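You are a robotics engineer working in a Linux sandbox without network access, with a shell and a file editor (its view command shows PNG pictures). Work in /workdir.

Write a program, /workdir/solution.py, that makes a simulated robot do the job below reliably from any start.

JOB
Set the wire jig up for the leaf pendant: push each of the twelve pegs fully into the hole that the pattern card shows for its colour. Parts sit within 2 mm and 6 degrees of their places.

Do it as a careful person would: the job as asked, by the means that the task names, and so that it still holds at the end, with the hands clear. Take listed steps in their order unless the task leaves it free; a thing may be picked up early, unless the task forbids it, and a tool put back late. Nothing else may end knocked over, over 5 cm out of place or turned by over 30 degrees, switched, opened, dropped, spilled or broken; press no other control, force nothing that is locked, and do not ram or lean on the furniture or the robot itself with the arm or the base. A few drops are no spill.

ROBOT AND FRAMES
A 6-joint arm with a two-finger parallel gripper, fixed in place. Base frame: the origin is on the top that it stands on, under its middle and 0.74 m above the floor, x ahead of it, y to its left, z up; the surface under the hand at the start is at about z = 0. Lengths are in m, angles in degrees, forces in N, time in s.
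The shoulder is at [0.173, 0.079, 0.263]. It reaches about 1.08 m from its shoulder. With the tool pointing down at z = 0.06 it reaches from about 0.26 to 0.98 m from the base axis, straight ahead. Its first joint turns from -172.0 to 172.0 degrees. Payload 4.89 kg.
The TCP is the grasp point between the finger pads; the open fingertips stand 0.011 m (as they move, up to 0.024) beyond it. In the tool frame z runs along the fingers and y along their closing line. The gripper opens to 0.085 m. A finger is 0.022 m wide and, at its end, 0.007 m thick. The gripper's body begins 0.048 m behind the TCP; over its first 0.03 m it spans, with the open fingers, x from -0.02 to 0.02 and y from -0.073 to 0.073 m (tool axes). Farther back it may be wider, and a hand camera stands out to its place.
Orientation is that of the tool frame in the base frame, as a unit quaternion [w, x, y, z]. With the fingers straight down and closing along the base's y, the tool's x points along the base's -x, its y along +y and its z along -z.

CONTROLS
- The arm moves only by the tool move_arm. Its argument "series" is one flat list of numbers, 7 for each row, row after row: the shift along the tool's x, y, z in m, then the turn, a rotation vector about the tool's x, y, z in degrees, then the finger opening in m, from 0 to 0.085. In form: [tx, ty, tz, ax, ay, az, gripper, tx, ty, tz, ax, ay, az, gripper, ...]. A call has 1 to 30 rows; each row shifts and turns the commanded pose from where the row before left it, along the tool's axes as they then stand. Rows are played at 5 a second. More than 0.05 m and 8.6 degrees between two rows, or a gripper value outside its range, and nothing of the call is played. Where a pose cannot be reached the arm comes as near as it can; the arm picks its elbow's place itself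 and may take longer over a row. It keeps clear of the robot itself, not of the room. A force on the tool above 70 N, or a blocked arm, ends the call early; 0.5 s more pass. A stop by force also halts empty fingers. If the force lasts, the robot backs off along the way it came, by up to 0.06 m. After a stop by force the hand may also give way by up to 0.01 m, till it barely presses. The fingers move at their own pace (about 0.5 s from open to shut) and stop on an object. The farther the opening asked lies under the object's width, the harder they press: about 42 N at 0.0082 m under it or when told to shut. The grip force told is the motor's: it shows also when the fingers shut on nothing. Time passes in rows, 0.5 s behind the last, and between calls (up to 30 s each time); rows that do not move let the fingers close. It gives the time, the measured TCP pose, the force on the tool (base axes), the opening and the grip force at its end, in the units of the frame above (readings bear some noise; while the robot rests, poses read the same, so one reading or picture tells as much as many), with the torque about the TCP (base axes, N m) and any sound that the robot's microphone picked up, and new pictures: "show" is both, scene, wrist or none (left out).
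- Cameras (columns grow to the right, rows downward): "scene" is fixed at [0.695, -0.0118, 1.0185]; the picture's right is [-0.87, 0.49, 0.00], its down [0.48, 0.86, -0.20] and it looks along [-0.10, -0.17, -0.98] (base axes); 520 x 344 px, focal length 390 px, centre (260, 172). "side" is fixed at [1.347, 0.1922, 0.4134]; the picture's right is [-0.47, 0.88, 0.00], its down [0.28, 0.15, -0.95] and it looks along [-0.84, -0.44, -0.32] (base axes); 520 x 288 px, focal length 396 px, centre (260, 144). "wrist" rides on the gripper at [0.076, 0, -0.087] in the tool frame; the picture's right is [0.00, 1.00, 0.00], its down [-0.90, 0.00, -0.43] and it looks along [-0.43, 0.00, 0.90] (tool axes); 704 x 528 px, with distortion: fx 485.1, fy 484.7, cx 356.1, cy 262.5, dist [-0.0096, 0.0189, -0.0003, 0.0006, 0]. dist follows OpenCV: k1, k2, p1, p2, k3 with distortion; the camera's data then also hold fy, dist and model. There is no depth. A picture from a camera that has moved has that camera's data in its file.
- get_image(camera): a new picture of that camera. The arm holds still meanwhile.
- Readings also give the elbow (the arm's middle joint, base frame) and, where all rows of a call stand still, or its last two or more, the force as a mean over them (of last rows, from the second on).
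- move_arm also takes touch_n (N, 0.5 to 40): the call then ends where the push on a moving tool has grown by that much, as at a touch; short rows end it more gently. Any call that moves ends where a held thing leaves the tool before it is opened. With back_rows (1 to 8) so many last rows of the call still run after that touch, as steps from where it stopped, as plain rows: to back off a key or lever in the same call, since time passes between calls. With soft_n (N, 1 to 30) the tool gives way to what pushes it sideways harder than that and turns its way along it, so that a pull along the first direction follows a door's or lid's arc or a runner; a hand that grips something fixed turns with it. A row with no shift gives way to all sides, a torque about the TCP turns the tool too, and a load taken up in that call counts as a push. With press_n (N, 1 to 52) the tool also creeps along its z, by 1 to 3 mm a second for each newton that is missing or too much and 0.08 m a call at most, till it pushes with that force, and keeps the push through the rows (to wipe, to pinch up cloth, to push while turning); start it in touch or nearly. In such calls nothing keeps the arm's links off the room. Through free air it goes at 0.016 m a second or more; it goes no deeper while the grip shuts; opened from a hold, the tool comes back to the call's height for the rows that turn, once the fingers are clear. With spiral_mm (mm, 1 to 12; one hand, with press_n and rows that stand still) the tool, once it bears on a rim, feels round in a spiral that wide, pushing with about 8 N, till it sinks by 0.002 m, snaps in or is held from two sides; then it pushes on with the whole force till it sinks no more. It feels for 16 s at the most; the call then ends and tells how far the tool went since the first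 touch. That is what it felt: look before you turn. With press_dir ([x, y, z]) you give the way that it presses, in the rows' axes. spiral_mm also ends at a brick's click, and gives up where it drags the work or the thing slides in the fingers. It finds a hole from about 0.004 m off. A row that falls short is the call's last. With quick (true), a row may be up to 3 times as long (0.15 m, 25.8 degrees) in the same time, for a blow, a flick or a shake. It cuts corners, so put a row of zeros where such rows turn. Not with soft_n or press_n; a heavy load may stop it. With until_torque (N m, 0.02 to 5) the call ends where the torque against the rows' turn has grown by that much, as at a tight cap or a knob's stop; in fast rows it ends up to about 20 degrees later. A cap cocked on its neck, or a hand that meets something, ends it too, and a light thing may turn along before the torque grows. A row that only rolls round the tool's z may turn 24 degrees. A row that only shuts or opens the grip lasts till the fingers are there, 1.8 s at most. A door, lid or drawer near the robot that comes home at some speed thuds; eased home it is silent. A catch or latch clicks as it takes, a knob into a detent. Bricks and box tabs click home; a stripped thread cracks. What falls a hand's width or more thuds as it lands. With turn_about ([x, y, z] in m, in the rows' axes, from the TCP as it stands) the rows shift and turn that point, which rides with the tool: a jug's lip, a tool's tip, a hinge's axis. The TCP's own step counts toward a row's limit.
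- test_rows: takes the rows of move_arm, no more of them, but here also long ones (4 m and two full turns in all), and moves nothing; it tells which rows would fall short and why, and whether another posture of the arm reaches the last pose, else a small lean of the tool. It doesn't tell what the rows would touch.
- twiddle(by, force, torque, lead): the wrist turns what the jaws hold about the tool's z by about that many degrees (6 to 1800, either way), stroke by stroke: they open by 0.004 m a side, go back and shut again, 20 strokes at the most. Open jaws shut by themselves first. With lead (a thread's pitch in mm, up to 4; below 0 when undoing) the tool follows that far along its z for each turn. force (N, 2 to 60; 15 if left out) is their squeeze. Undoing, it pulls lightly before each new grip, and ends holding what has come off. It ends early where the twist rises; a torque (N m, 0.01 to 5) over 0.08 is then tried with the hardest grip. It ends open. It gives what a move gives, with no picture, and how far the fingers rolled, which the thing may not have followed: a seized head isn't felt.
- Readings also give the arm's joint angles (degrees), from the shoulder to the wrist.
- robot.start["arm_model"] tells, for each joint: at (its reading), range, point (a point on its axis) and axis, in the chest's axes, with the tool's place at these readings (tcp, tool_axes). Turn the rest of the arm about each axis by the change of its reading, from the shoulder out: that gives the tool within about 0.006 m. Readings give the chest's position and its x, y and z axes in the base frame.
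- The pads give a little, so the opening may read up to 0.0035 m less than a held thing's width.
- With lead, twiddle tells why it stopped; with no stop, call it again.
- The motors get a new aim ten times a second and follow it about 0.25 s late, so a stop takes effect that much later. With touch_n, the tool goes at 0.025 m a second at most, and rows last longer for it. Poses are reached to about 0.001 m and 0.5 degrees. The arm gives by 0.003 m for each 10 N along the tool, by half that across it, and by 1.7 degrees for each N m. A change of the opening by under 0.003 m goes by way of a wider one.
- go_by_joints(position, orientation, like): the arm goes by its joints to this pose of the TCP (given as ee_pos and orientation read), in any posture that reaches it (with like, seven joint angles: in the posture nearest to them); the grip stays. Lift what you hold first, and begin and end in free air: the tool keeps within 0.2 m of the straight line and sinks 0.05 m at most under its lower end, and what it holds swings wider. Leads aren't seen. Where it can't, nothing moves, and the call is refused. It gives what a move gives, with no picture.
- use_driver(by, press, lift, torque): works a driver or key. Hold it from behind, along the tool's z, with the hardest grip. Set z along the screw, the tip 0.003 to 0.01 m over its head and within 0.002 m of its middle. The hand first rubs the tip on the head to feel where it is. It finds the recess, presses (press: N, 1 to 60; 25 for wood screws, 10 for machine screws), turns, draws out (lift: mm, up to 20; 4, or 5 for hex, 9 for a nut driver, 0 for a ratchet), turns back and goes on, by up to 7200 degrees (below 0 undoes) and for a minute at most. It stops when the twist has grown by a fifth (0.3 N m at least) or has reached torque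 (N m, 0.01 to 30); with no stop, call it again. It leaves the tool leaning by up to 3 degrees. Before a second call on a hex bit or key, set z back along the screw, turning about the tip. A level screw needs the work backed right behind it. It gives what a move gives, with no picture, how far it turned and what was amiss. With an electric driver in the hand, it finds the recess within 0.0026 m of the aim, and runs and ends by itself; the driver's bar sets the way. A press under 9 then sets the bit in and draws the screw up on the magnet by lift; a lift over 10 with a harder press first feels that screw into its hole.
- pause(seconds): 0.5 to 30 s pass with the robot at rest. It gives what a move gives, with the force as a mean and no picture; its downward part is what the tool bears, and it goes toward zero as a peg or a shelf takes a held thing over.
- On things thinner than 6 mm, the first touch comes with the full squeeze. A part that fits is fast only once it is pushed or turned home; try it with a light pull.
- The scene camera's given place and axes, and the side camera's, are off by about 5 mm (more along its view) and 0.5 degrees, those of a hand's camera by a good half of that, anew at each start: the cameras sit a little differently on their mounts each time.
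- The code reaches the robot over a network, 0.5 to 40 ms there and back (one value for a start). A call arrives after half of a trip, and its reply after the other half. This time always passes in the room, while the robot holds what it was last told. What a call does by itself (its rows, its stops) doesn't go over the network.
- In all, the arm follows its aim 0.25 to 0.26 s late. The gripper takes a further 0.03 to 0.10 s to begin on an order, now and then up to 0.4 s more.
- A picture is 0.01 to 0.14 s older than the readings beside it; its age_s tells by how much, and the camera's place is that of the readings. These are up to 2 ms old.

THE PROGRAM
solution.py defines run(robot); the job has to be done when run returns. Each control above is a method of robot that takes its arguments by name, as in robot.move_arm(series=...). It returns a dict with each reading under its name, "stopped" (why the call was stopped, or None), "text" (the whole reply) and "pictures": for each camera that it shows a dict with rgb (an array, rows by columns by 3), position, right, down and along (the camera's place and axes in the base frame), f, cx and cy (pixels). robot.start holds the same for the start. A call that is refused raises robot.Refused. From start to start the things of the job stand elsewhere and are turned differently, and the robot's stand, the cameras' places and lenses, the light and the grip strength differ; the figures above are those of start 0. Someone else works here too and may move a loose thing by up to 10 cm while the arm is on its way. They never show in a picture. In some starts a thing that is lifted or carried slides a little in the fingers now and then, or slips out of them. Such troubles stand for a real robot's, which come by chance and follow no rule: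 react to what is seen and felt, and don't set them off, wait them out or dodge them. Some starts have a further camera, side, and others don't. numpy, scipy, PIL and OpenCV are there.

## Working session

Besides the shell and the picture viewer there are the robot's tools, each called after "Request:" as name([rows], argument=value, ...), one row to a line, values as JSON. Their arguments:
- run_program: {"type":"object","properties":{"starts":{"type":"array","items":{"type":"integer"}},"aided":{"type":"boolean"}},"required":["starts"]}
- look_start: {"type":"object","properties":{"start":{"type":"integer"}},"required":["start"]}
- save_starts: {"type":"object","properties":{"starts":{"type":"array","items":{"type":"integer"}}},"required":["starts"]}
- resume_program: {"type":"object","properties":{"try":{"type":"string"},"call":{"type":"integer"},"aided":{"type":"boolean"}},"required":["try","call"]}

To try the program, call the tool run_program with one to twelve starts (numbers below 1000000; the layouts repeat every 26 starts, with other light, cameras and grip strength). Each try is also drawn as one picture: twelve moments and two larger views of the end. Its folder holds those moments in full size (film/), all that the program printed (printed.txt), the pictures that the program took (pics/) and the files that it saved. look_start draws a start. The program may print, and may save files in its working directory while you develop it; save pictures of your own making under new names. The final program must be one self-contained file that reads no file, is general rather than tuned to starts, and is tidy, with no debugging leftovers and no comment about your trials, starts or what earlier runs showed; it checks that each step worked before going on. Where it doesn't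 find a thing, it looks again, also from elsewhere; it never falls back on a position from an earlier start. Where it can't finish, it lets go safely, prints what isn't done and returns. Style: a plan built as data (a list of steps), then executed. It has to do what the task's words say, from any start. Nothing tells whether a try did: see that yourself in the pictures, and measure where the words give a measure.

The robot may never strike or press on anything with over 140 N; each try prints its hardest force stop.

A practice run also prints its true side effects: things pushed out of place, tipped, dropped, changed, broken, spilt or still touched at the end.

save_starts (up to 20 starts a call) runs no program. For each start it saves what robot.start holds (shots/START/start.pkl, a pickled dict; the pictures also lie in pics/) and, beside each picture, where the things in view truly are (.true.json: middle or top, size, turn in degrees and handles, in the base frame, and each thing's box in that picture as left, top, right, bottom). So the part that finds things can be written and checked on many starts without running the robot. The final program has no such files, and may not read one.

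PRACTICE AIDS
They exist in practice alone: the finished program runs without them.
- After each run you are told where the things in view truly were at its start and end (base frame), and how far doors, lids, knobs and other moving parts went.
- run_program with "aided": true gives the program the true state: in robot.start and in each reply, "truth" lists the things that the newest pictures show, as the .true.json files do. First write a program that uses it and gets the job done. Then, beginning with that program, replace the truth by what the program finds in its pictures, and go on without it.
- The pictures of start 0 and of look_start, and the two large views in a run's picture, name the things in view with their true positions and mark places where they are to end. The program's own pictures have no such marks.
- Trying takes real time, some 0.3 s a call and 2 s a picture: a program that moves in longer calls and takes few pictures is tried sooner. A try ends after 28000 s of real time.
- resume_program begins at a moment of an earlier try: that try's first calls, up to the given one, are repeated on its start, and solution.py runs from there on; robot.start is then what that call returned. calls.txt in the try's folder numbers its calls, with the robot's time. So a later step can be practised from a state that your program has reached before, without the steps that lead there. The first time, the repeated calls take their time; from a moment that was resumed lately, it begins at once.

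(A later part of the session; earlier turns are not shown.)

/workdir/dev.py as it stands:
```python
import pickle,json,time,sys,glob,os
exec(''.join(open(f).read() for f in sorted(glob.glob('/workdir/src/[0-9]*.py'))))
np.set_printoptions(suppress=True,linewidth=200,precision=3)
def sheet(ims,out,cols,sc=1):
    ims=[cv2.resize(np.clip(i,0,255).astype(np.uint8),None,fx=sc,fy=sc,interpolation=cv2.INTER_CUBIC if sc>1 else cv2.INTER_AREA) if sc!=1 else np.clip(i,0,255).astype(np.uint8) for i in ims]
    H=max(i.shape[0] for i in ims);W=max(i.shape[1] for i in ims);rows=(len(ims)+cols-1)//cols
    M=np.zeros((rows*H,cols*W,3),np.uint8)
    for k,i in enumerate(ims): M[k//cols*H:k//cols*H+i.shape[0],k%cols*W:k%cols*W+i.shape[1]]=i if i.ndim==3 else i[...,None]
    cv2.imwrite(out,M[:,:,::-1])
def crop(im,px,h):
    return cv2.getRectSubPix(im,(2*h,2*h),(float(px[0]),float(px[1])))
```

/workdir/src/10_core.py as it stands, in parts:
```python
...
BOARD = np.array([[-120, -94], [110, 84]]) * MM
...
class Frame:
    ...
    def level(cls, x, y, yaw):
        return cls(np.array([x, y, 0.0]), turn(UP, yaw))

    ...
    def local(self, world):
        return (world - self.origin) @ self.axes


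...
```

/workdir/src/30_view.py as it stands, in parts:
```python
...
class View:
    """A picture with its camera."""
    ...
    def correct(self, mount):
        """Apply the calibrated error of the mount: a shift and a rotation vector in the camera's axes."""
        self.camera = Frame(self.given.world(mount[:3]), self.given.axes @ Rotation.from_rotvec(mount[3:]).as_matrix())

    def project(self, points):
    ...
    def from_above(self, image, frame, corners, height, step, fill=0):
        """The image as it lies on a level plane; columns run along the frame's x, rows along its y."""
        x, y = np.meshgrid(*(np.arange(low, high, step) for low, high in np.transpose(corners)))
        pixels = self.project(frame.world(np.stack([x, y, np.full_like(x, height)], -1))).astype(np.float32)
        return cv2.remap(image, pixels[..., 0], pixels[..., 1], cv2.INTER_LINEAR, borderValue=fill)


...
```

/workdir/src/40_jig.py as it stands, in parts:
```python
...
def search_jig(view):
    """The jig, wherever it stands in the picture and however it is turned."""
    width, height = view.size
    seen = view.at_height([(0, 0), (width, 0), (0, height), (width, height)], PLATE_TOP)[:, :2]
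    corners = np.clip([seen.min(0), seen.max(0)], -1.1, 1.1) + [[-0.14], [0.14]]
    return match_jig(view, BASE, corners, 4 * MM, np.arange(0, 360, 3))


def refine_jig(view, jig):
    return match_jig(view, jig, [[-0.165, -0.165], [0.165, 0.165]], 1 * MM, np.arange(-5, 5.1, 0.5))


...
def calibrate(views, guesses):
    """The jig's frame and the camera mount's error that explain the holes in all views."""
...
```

View /workdir/v/sv4.png

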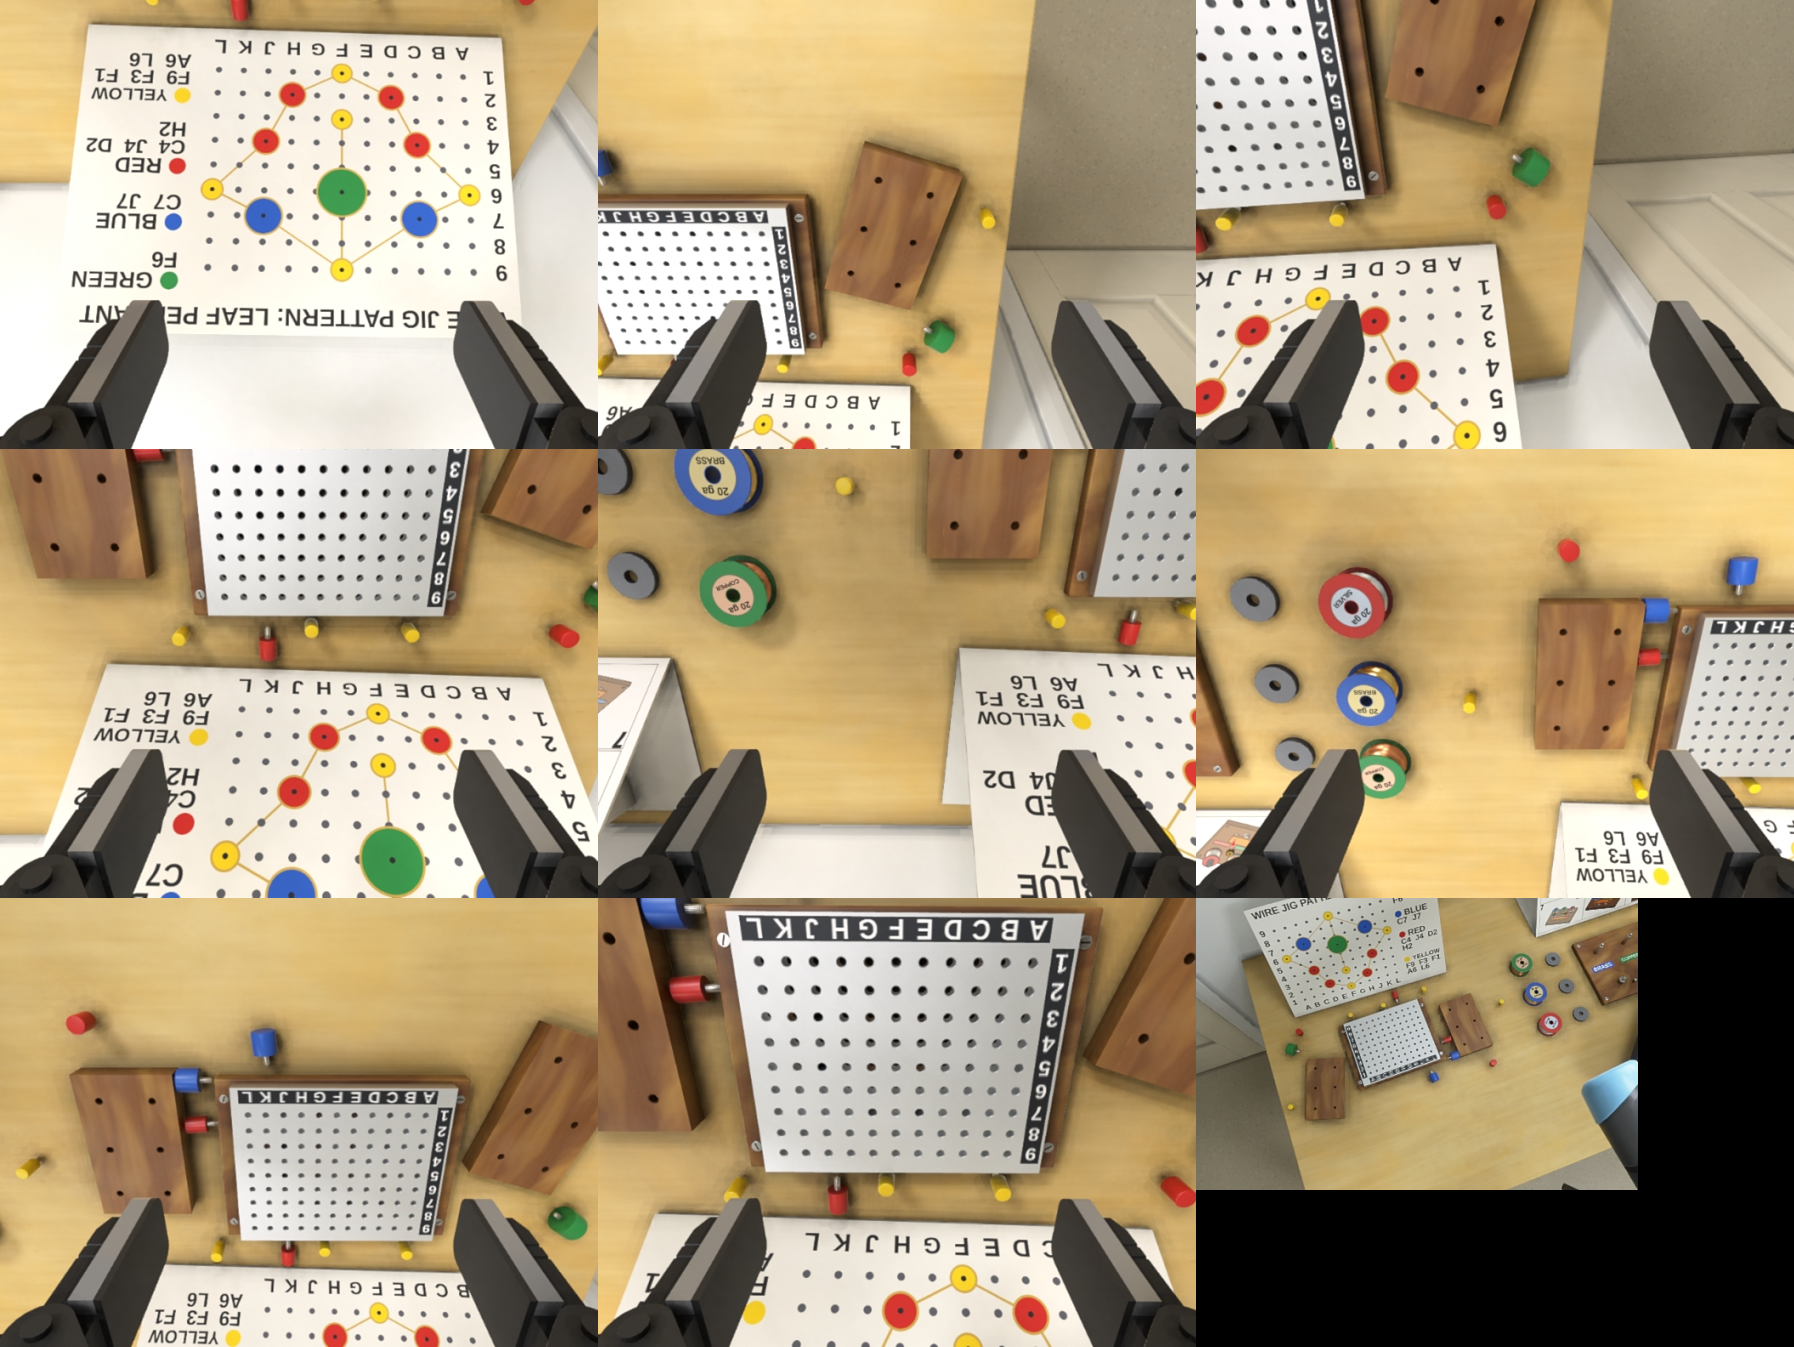

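```bash
cd /workdir; cat > t_cal.py <<'E'
exec(open('dev.py').read())
import functools
STARTS=[2,3,4,6,12,16,22,25]
out={}
for s in STARTS:
    L=pickle.load(open(f'runs/007_start{s}/log.pkl','rb'))
    jig,sc=search_jig(View(L[0][1]['pictures']['scene']))
    V=[View(r['pictures']['wrist']) for t,r in L if t=='jig']
    S=[View(r['pictures']['wrist']) for t,r in L if t=='survey']
    gs=[]
    for v in V:
        g,sc=refine_jig(v,jig);gs.append(g);jig=gs[0]
    vs=V+[S[5]];gs.append(refine_jig(S[5],jig)[0])
    for extra in (S[2],S[0]):
        try:
            calibrate(vs+[extra],gs+[gs[-1]]); vs.append(extra);gs.append(gs[-1])
        except Trouble as e: pass
    jig,m=calibrate(vs,gs)
    print(s,len(vs),jig.origin,round(jig.yaw,2),m[:3]*1000,np.degrees(m[3:]))
    out[s]=(jig.origin,jig.yaw,m)
pickle.dump(out,open('cal.pkl','wb'))
E
python3 t_cal.py
```

```text
Traceback (most recent call last):
  File "/workdir/t_cal.py", line 18, in <module>
    jig,m=calibrate(vs,gs)
          ~~~~~~~~~^^^^^^^
  File "<string>", line 406, in calibrate
Trouble: too few of the jig's holes can be seen
```

```bash
cd /workdir; cat > t_cal.py <<'E'
exec(open('dev.py').read())
STARTS=[2,3,4,6,12,16,22,25]
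out={}
for s in STARTS:
    L=pickle.load(open(f'runs/007_start{s}/log.pkl','rb'))
    jig,sc=search_jig(View(L[0][1]['pictures']['scene']))
    V=[View(r['pictures']['wrist']) for t,r in L if t=='jig']
    S=[View(r['pictures']['wrist']) for t,r in L if t=='survey']
    gs=[]
    for v in V:
        g,sc=refine_jig(v,jig);gs.append(g);jig=gs[0]
    vs=V
    for extra in (S[5],S[2],S[0],S[1],S[4]):
        try:
            calibrate(vs+[extra],gs+[gs[0]]); vs.append(extra);gs.append(gs[0])
        except Trouble as e: pass
    jig,m=calibrate(vs,gs)
    print(s,len(vs),jig.origin,round(jig.yaw,2),m[:3]*1000,np.degrees(m[3:]))
    out[s]=(jig.origin,jig.yaw,m)
pickle.dump(out,open('cal.pkl','wb'))
E
python3 t_cal.py
```

```text
2 8 [ 0.604 -0.28   0.   ] -179.97 [ 2.503 -0.565  1.787] [ 0.23   0.114 -0.134]
3 8 [ 0.266 -0.732  0.   ] 135.05 [-1.988  1.763 -1.61 ] [ 0.187  0.146 -0.087]Traceback (most recent call last):
  File "/workdir/t_cal.py", line 17, in <module>
    jig,m=calibrate(vs,gs)
          ~~~~~~~~~^^^^^^^
  File "<string>", line 406, in calibrate
Trouble: too few of the jig's holes can be seen
```

```bash
cd /workdir; python3 - <<'E'
s=open('t_cal.py').read()
s=s.replace("        try:\n","        for v in V+S: v.camera=v.given\n        try:\n").replace("    jig,m=calibrate(vs,gs)\n    print","    for v in V+S: v.camera=v.given\n    jig,m=calibrate(vs,gs)\n    print").replace("vs=V\n","vs=list(V)\n")
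open('t_cal.py','w').write(s)
E
python3 t_cal.py
```

```text
2 8 [ 0.604 -0.28   0.   ] -179.97 [ 2.503 -0.565  1.787] [ 0.23   0.114 -0.134]
3 8 [ 0.266 -0.732  0.   ] 135.05 [-1.988  1.763 -1.61 ] [ 0.187  0.146 -0.087]
4 8 [0.697 0.23  0.   ] -134.97 [-2.634 -1.911 -0.047] [ 0.224  0.061 -0.098]
6 8 [ 0.555 -0.33   0.   ] -179.99 [ 0.278  0.611 -3.435] [ 0.155 -0.044  0.075]
12 8 [ 0.754 -0.23   0.   ] -179.95 [-0.479  2.31  -2.539] [-0.117 -0.123  0.147]
16 8 [ 0.554 -0.23   0.   ] -179.99 [4.355 3.245 1.794] [0.16  0.27  0.001]
22 8 [ 0.23  -0.625  0.   ] 135.03 [-0.816  3.355 -0.302] [-0.192  0.155 -0.272]
25 8 [ 0.605 -0.28   0.   ] 179.99 [ 1.44   1.144 -4.353] [-0.218 -0.062  0.207]
```

```bash
cd /workdir; cat >> dev.py <<'E'
STARTS=[2,3,4,6,12,16,22,25]
def load(s):
    L=pickle.load(open(f'/workdir/runs/007_start{s}/log.pkl','rb'))
    o,y,m=pickle.load(open('/workdir/cal.pkl','rb'))[s]
    jig=Frame.level(o[0],o[1],y); items=[];T={}
    for t,r in L:
        if t=='cal': continue
        for x in r['truth']: T[(x['name'],tuple(x['centre']))]=x
        if t=='start': continue
        v=View(r['pictures']['wrist']);v.correct(m);items.append((t,v))
    return jig,m,items,list(T.values())
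E
cat > t_col.py <<'E'
exec(open('dev.py').read())
ims=[]
for s in STARTS:
    jig,m,items,T=load(s)
    k=0
    for t,v in items:
        if t[0]=='peg' and 'yellow' in t[1]['name'] and k<2:
            k+=1
            c=crop(v.rgb,v.project(np.array(t[1]['centre'])),60)
            g=cv2.GaussianBlur(c,(0,0),0.8)+4
            sat=1-g[...,2]/(0.5*(g[...,0]+g[...,1]))
            ims+= [c,np.repeat((sat*255)[...,None],3,2)]
            print(s,'peg',np.percentile(sat[55:65,55:65],[10,50,90]),'bg',np.percentile(sat,[10,50,80]), c[60,60], np.median(c.reshape(-1,3),0))
sheet(ims,'v/col.png',8,1.8)
E
python3 t_col.py
```

```text
2 peg [0.841 0.87  0.888] bg [0.425 0.449 0.467] [105.452  80.292   7.669] [107.     88.509  51.04 ]
2 peg [0.768 0.852 0.871] bg [0.425 0.44  0.453] [112.23   90.036  12.812] [107.73   89.627  50.648]
3 peg [0.727 0.767 0.804] bg [0.455 0.483 0.511] [224.521 186.046  44.964] [158.262 126.195  61.108]
3 peg [0.748 0.802 0.83 ] bg [0.472 0.494 0.521] [226.442 188.442  38.741] [157.941 125.77   60.823]
4 peg [0.526 0.622 0.734] bg [0.013 0.433 0.461] [141.817 117.824  45.689] [164.86  135.363  78.642]
4 peg [0.587 0.661 0.725] bg [0.045 0.456 0.473] [169.709 142.095  50.556] [168.897 137.429  78.401]
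6 peg [0.806 0.822 0.841] bg [0.389 0.41  0.426] [100.315  76.65   13.644] [142.665 122.195  76.712]
6 peg [0.785 0.884 0.894] bg [0.405 0.433 0.453] [161.774 132.     13.441] [135.765 114.713  67.   ]
12 peg [0.775 0.789 0.821] bg [0.445 0.462 0.539] [223.988 183.988  40.032] [152.923 122.993  68.026]
12 peg [0.639 0.699 0.804] bg [0.315 0.442 0.458] [220.109 186.196  59.297] [167.938 137.062  79.998]
22 peg [0.76  0.774 0.784] bg [0.356 0.372 0.385] [132.713 106.629  23.318] [184.887 162.198 106.872]
22 peg [0.733 0.823 0.867] bg [0.382 0.399 0.423] [200.09  172.54   39.273] [163.638 142.048  88.122]
25 peg [0.812 0.847 0.874] bg [0.32  0.473 0.495] [178.751 140.322  17.095] [151.4   121.456  66.462]
25 peg [0.799 0.9   0.908] bg [0.287 0.475 0.496] [185.161 145.145  10.794] [141.217 112.52   63.01 ]
```

View /workdir/v/col.png

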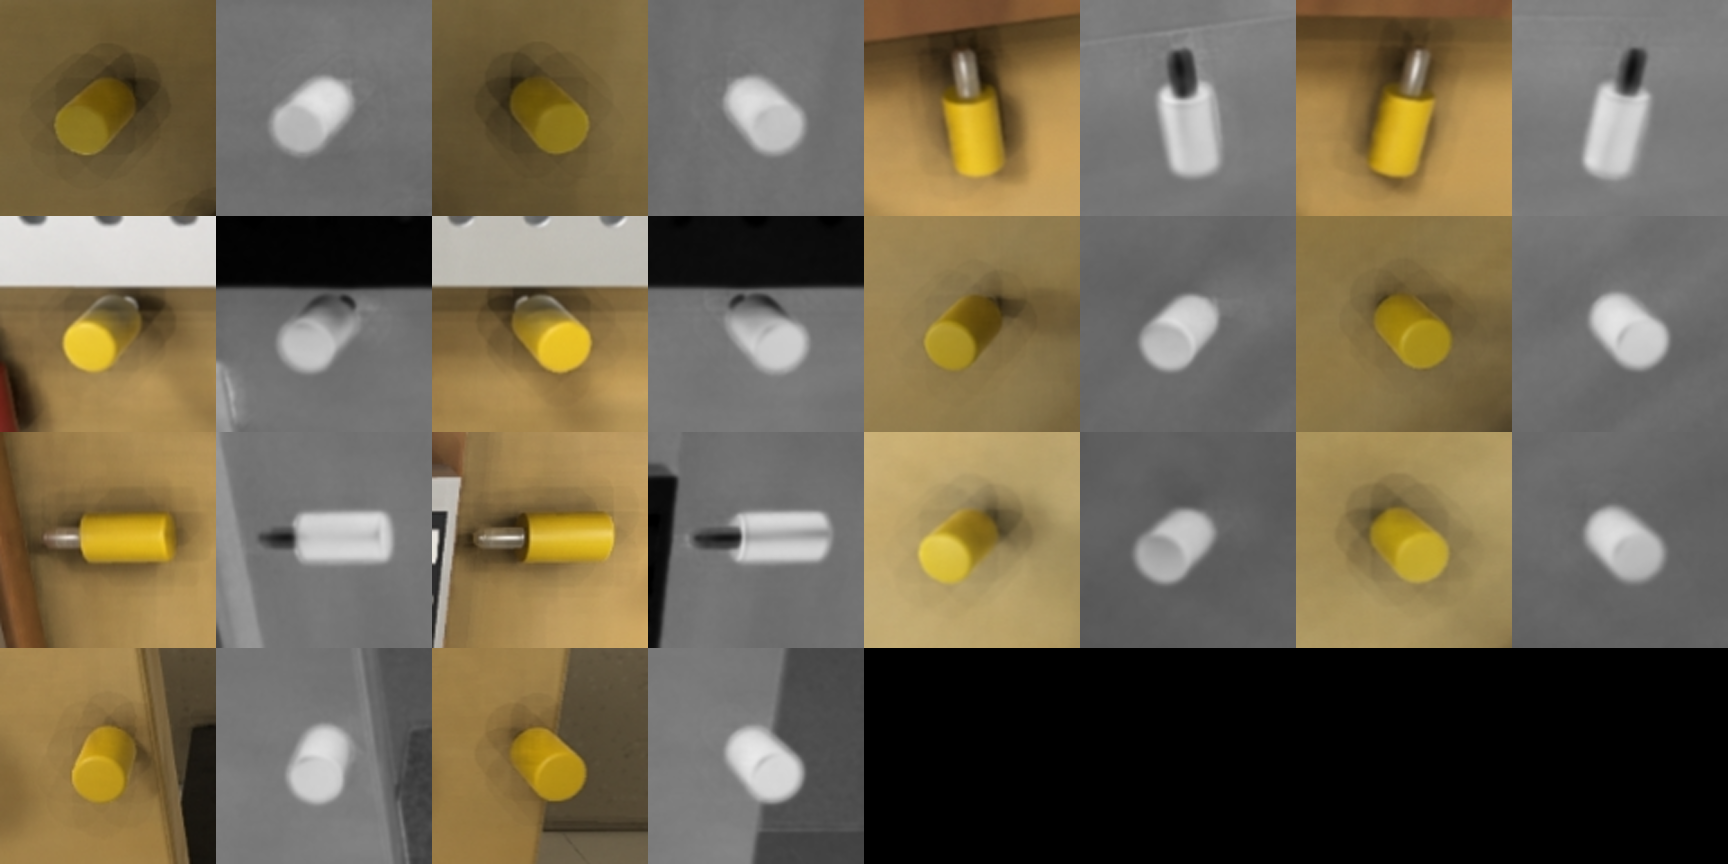

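```bash
cd /workdir; cat > t_look2.py <<'E'
exec(open('dev.py').read())
ims=[]
for s in (4,22,25,2):
    jig,m,items,T=load(s)
    S=[v for t,v in items if t=='survey']
    v=[v for t,v in items if t=='card'][0]
    ims.append(S[5].from_above(S[5].rgb,jig,[[-0.33,-0.2],[0.33,0.22]],0.022,0.001)[::-1])
    ims.append(v.from_above(v.rgb,jig,[[-0.33,-0.1],[0.33,0.32]],0.0,0.001)[::-1])
    for x in T:
        if 'peg' not in x['name'] or 'holder' in x['name']: 
            if s==4: print(x['name'],jig.local(np.array(x['centre'])),x['size'],round(x['yaw']-jig.yaw),x['tilt'])
sheet(ims,'v/top.png',2,1)
E
python3 t_look2.py
```

```text
pattern card [-0.005  0.238  0.133] [0.42, 0.193, 0.265] -2 0
peg holder [ 0.191 -0.025  0.011] [0.09, 0.15, 0.022] 0 0
peg holder [-0.197 -0.059  0.011] [0.09, 0.15, 0.022] -17 0
blue wire reel [ 0.396 -0.01   0.015] [0.056, 0.056, 0.03] 0 0
green wire reel [0.395 0.08  0.015] [0.056, 0.056, 0.03] 20 0
red wire reel [ 0.396 -0.1    0.015] [0.056, 0.056, 0.03] 40 0
felt washer [ 0.491 -0.1    0.004] [0.04, 0.038, 0.008] 180 0
```

View /workdir/v/top.png

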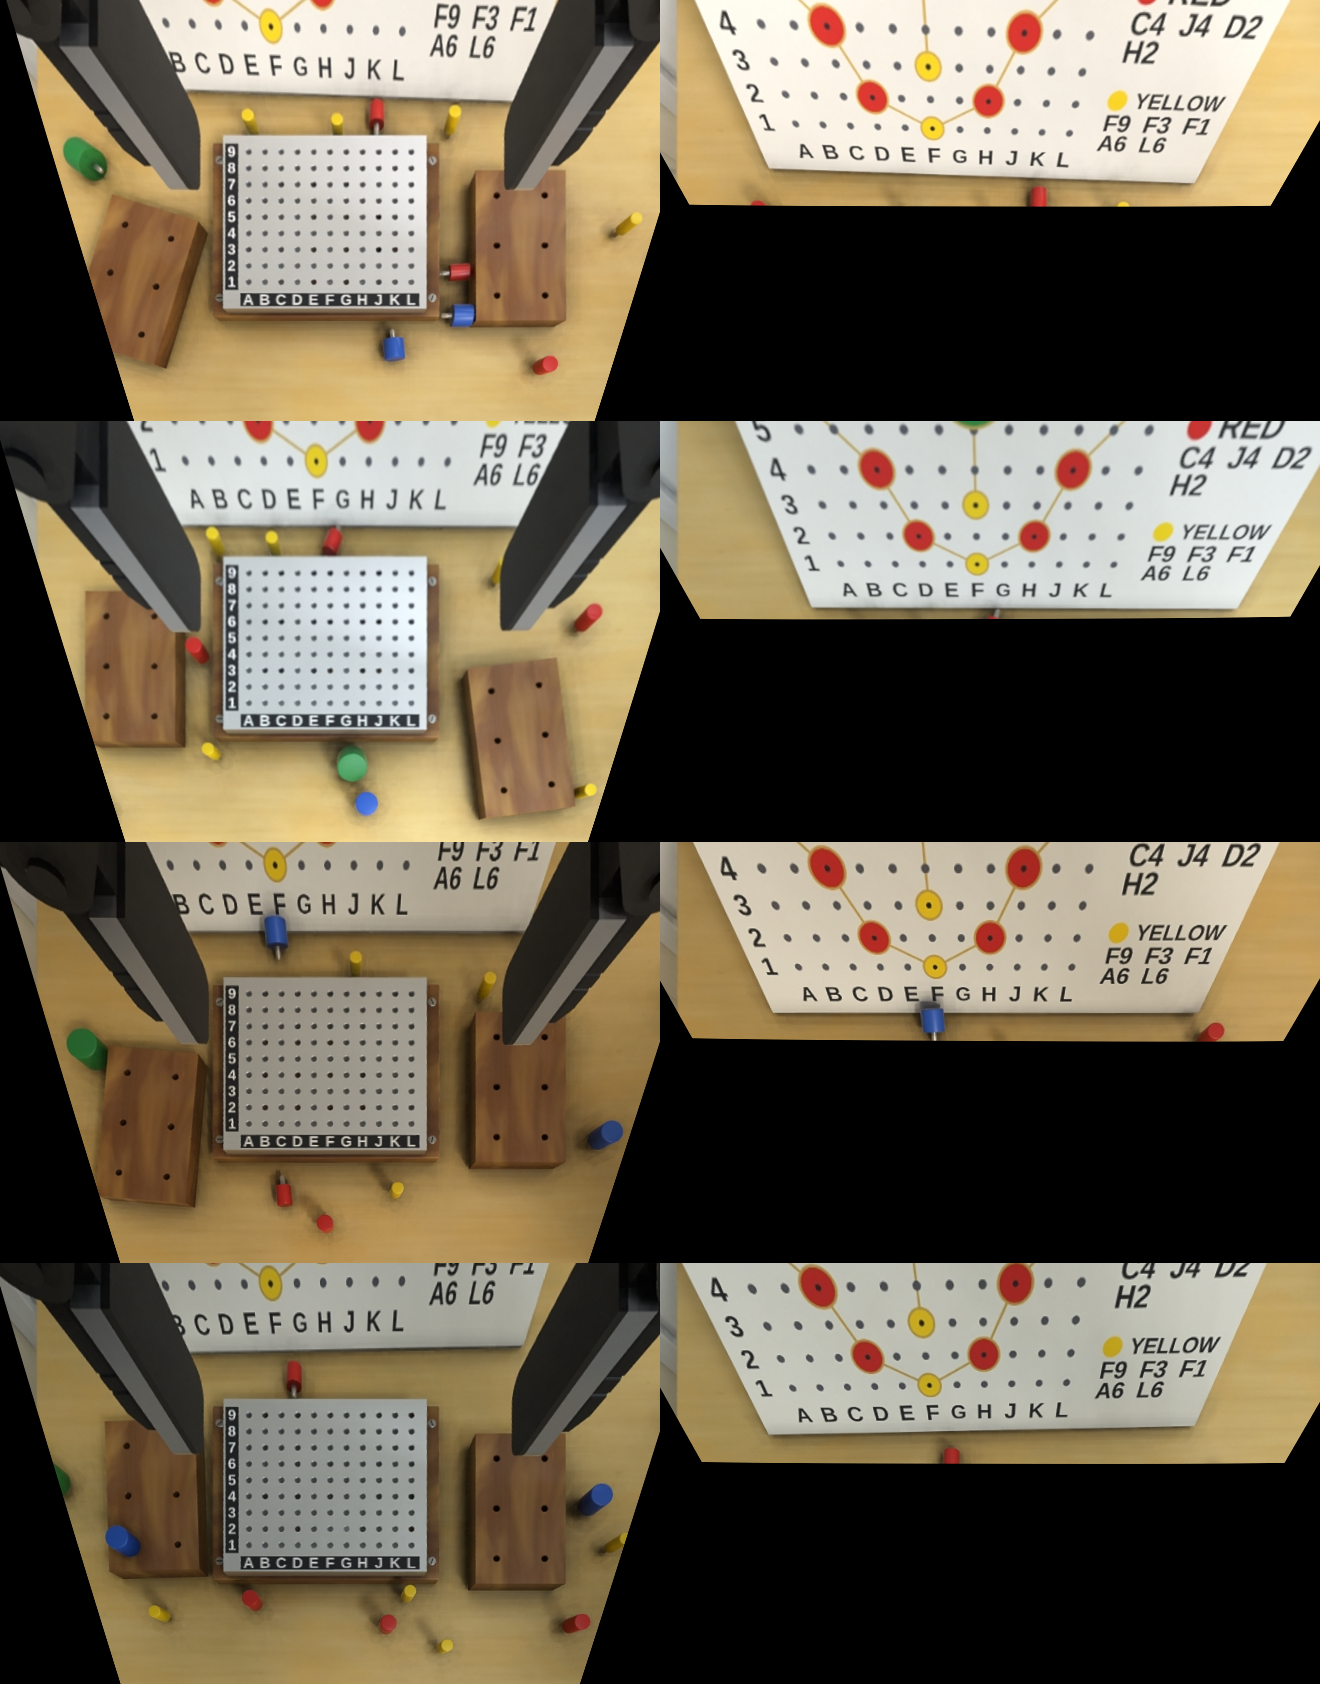

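```bash
cd /workdir; cat > t_board.py <<'E'
exec(open('dev.py').read())
jig,m,items,T=load(16)
V=[v for t,v in items if t=='jig']+[[v for t,v in items if t=='survey'][k] for k in (0,4,5)]
for box in ([[0.096,-0.085],[0.112,-0.06]],[[-0.118,-0.085],[-0.106,-0.06]]):
  best=[]
  for h in np.arange(0.010,0.026,0.001):
    I=[v.from_above(v.rgb.min(-1),jig,box,h,0.00025).ravel() for v in V]
    C=np.corrcoef(I);best.append((round(np.nanmean(C),3),round(h*1000)))
  print(best)
ims=[]
for v in V[:3]+V[3:]:
    im=v.from_above(v.rgb,jig,[[-0.14,-0.12],[0.14,0.11]],0.018,0.0005).copy()
    for B,c,h in ((BOARD,(255,0,0),0.018),):
        p=((B-[-0.14,-0.12])/0.0005).astype(int);cv2.rectangle(im,tuple(map(int,p[0])),tuple(map(int,p[1])),c,1)
    ims.append(im[::-1])
sheet(ims,'v/board.png',3,1)
E
python3 t_board.py
```

```text
[(np.float64(0.558), 10), (np.float64(0.564), 11), (np.float64(0.566), 12), (np.float64(0.573), 13), (np.float64(0.595), 14), (np.float64(0.625), 15), (np.float64(0.653), 16), (np.float64(0.641), 17), (np.float64(0.607), 18), (np.float64(0.588), 19), (np.float64(0.571), 20), (np.float64(0.538), 21), (np.float64(0.471), 22), (np.float64(0.387), 23), (np.float64(0.315), 24), (np.float64(0.268), 25)]
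[(np.float64(0.243), 10), (np.float64(0.257), 11), (np.float64(0.277), 12), (np.float64(0.297), 13), (np.float64(0.315), 14), (np.float64(0.332), 15), (np.float64(0.345), 16), (np.float64(0.346), 17), (np.float64(0.339), 18), (np.float64(0.339), 19), (np.float64(0.361), 20), (np.float64(0.412), 21), (np.float64(0.479), 22), (np.float64(0.535), 23), (np.float64(0.547), 24), (np.float64(0.496), 25)]
numpy/lib/_function_base_impl.py:3065: RuntimeWarning: invalid value encountered in divide
  c /= stddev[:, None]
numpy/lib/_function_base_impl.py:3066: RuntimeWarning: invalid value encountered in divide
  c /= stddev[None, :]
```

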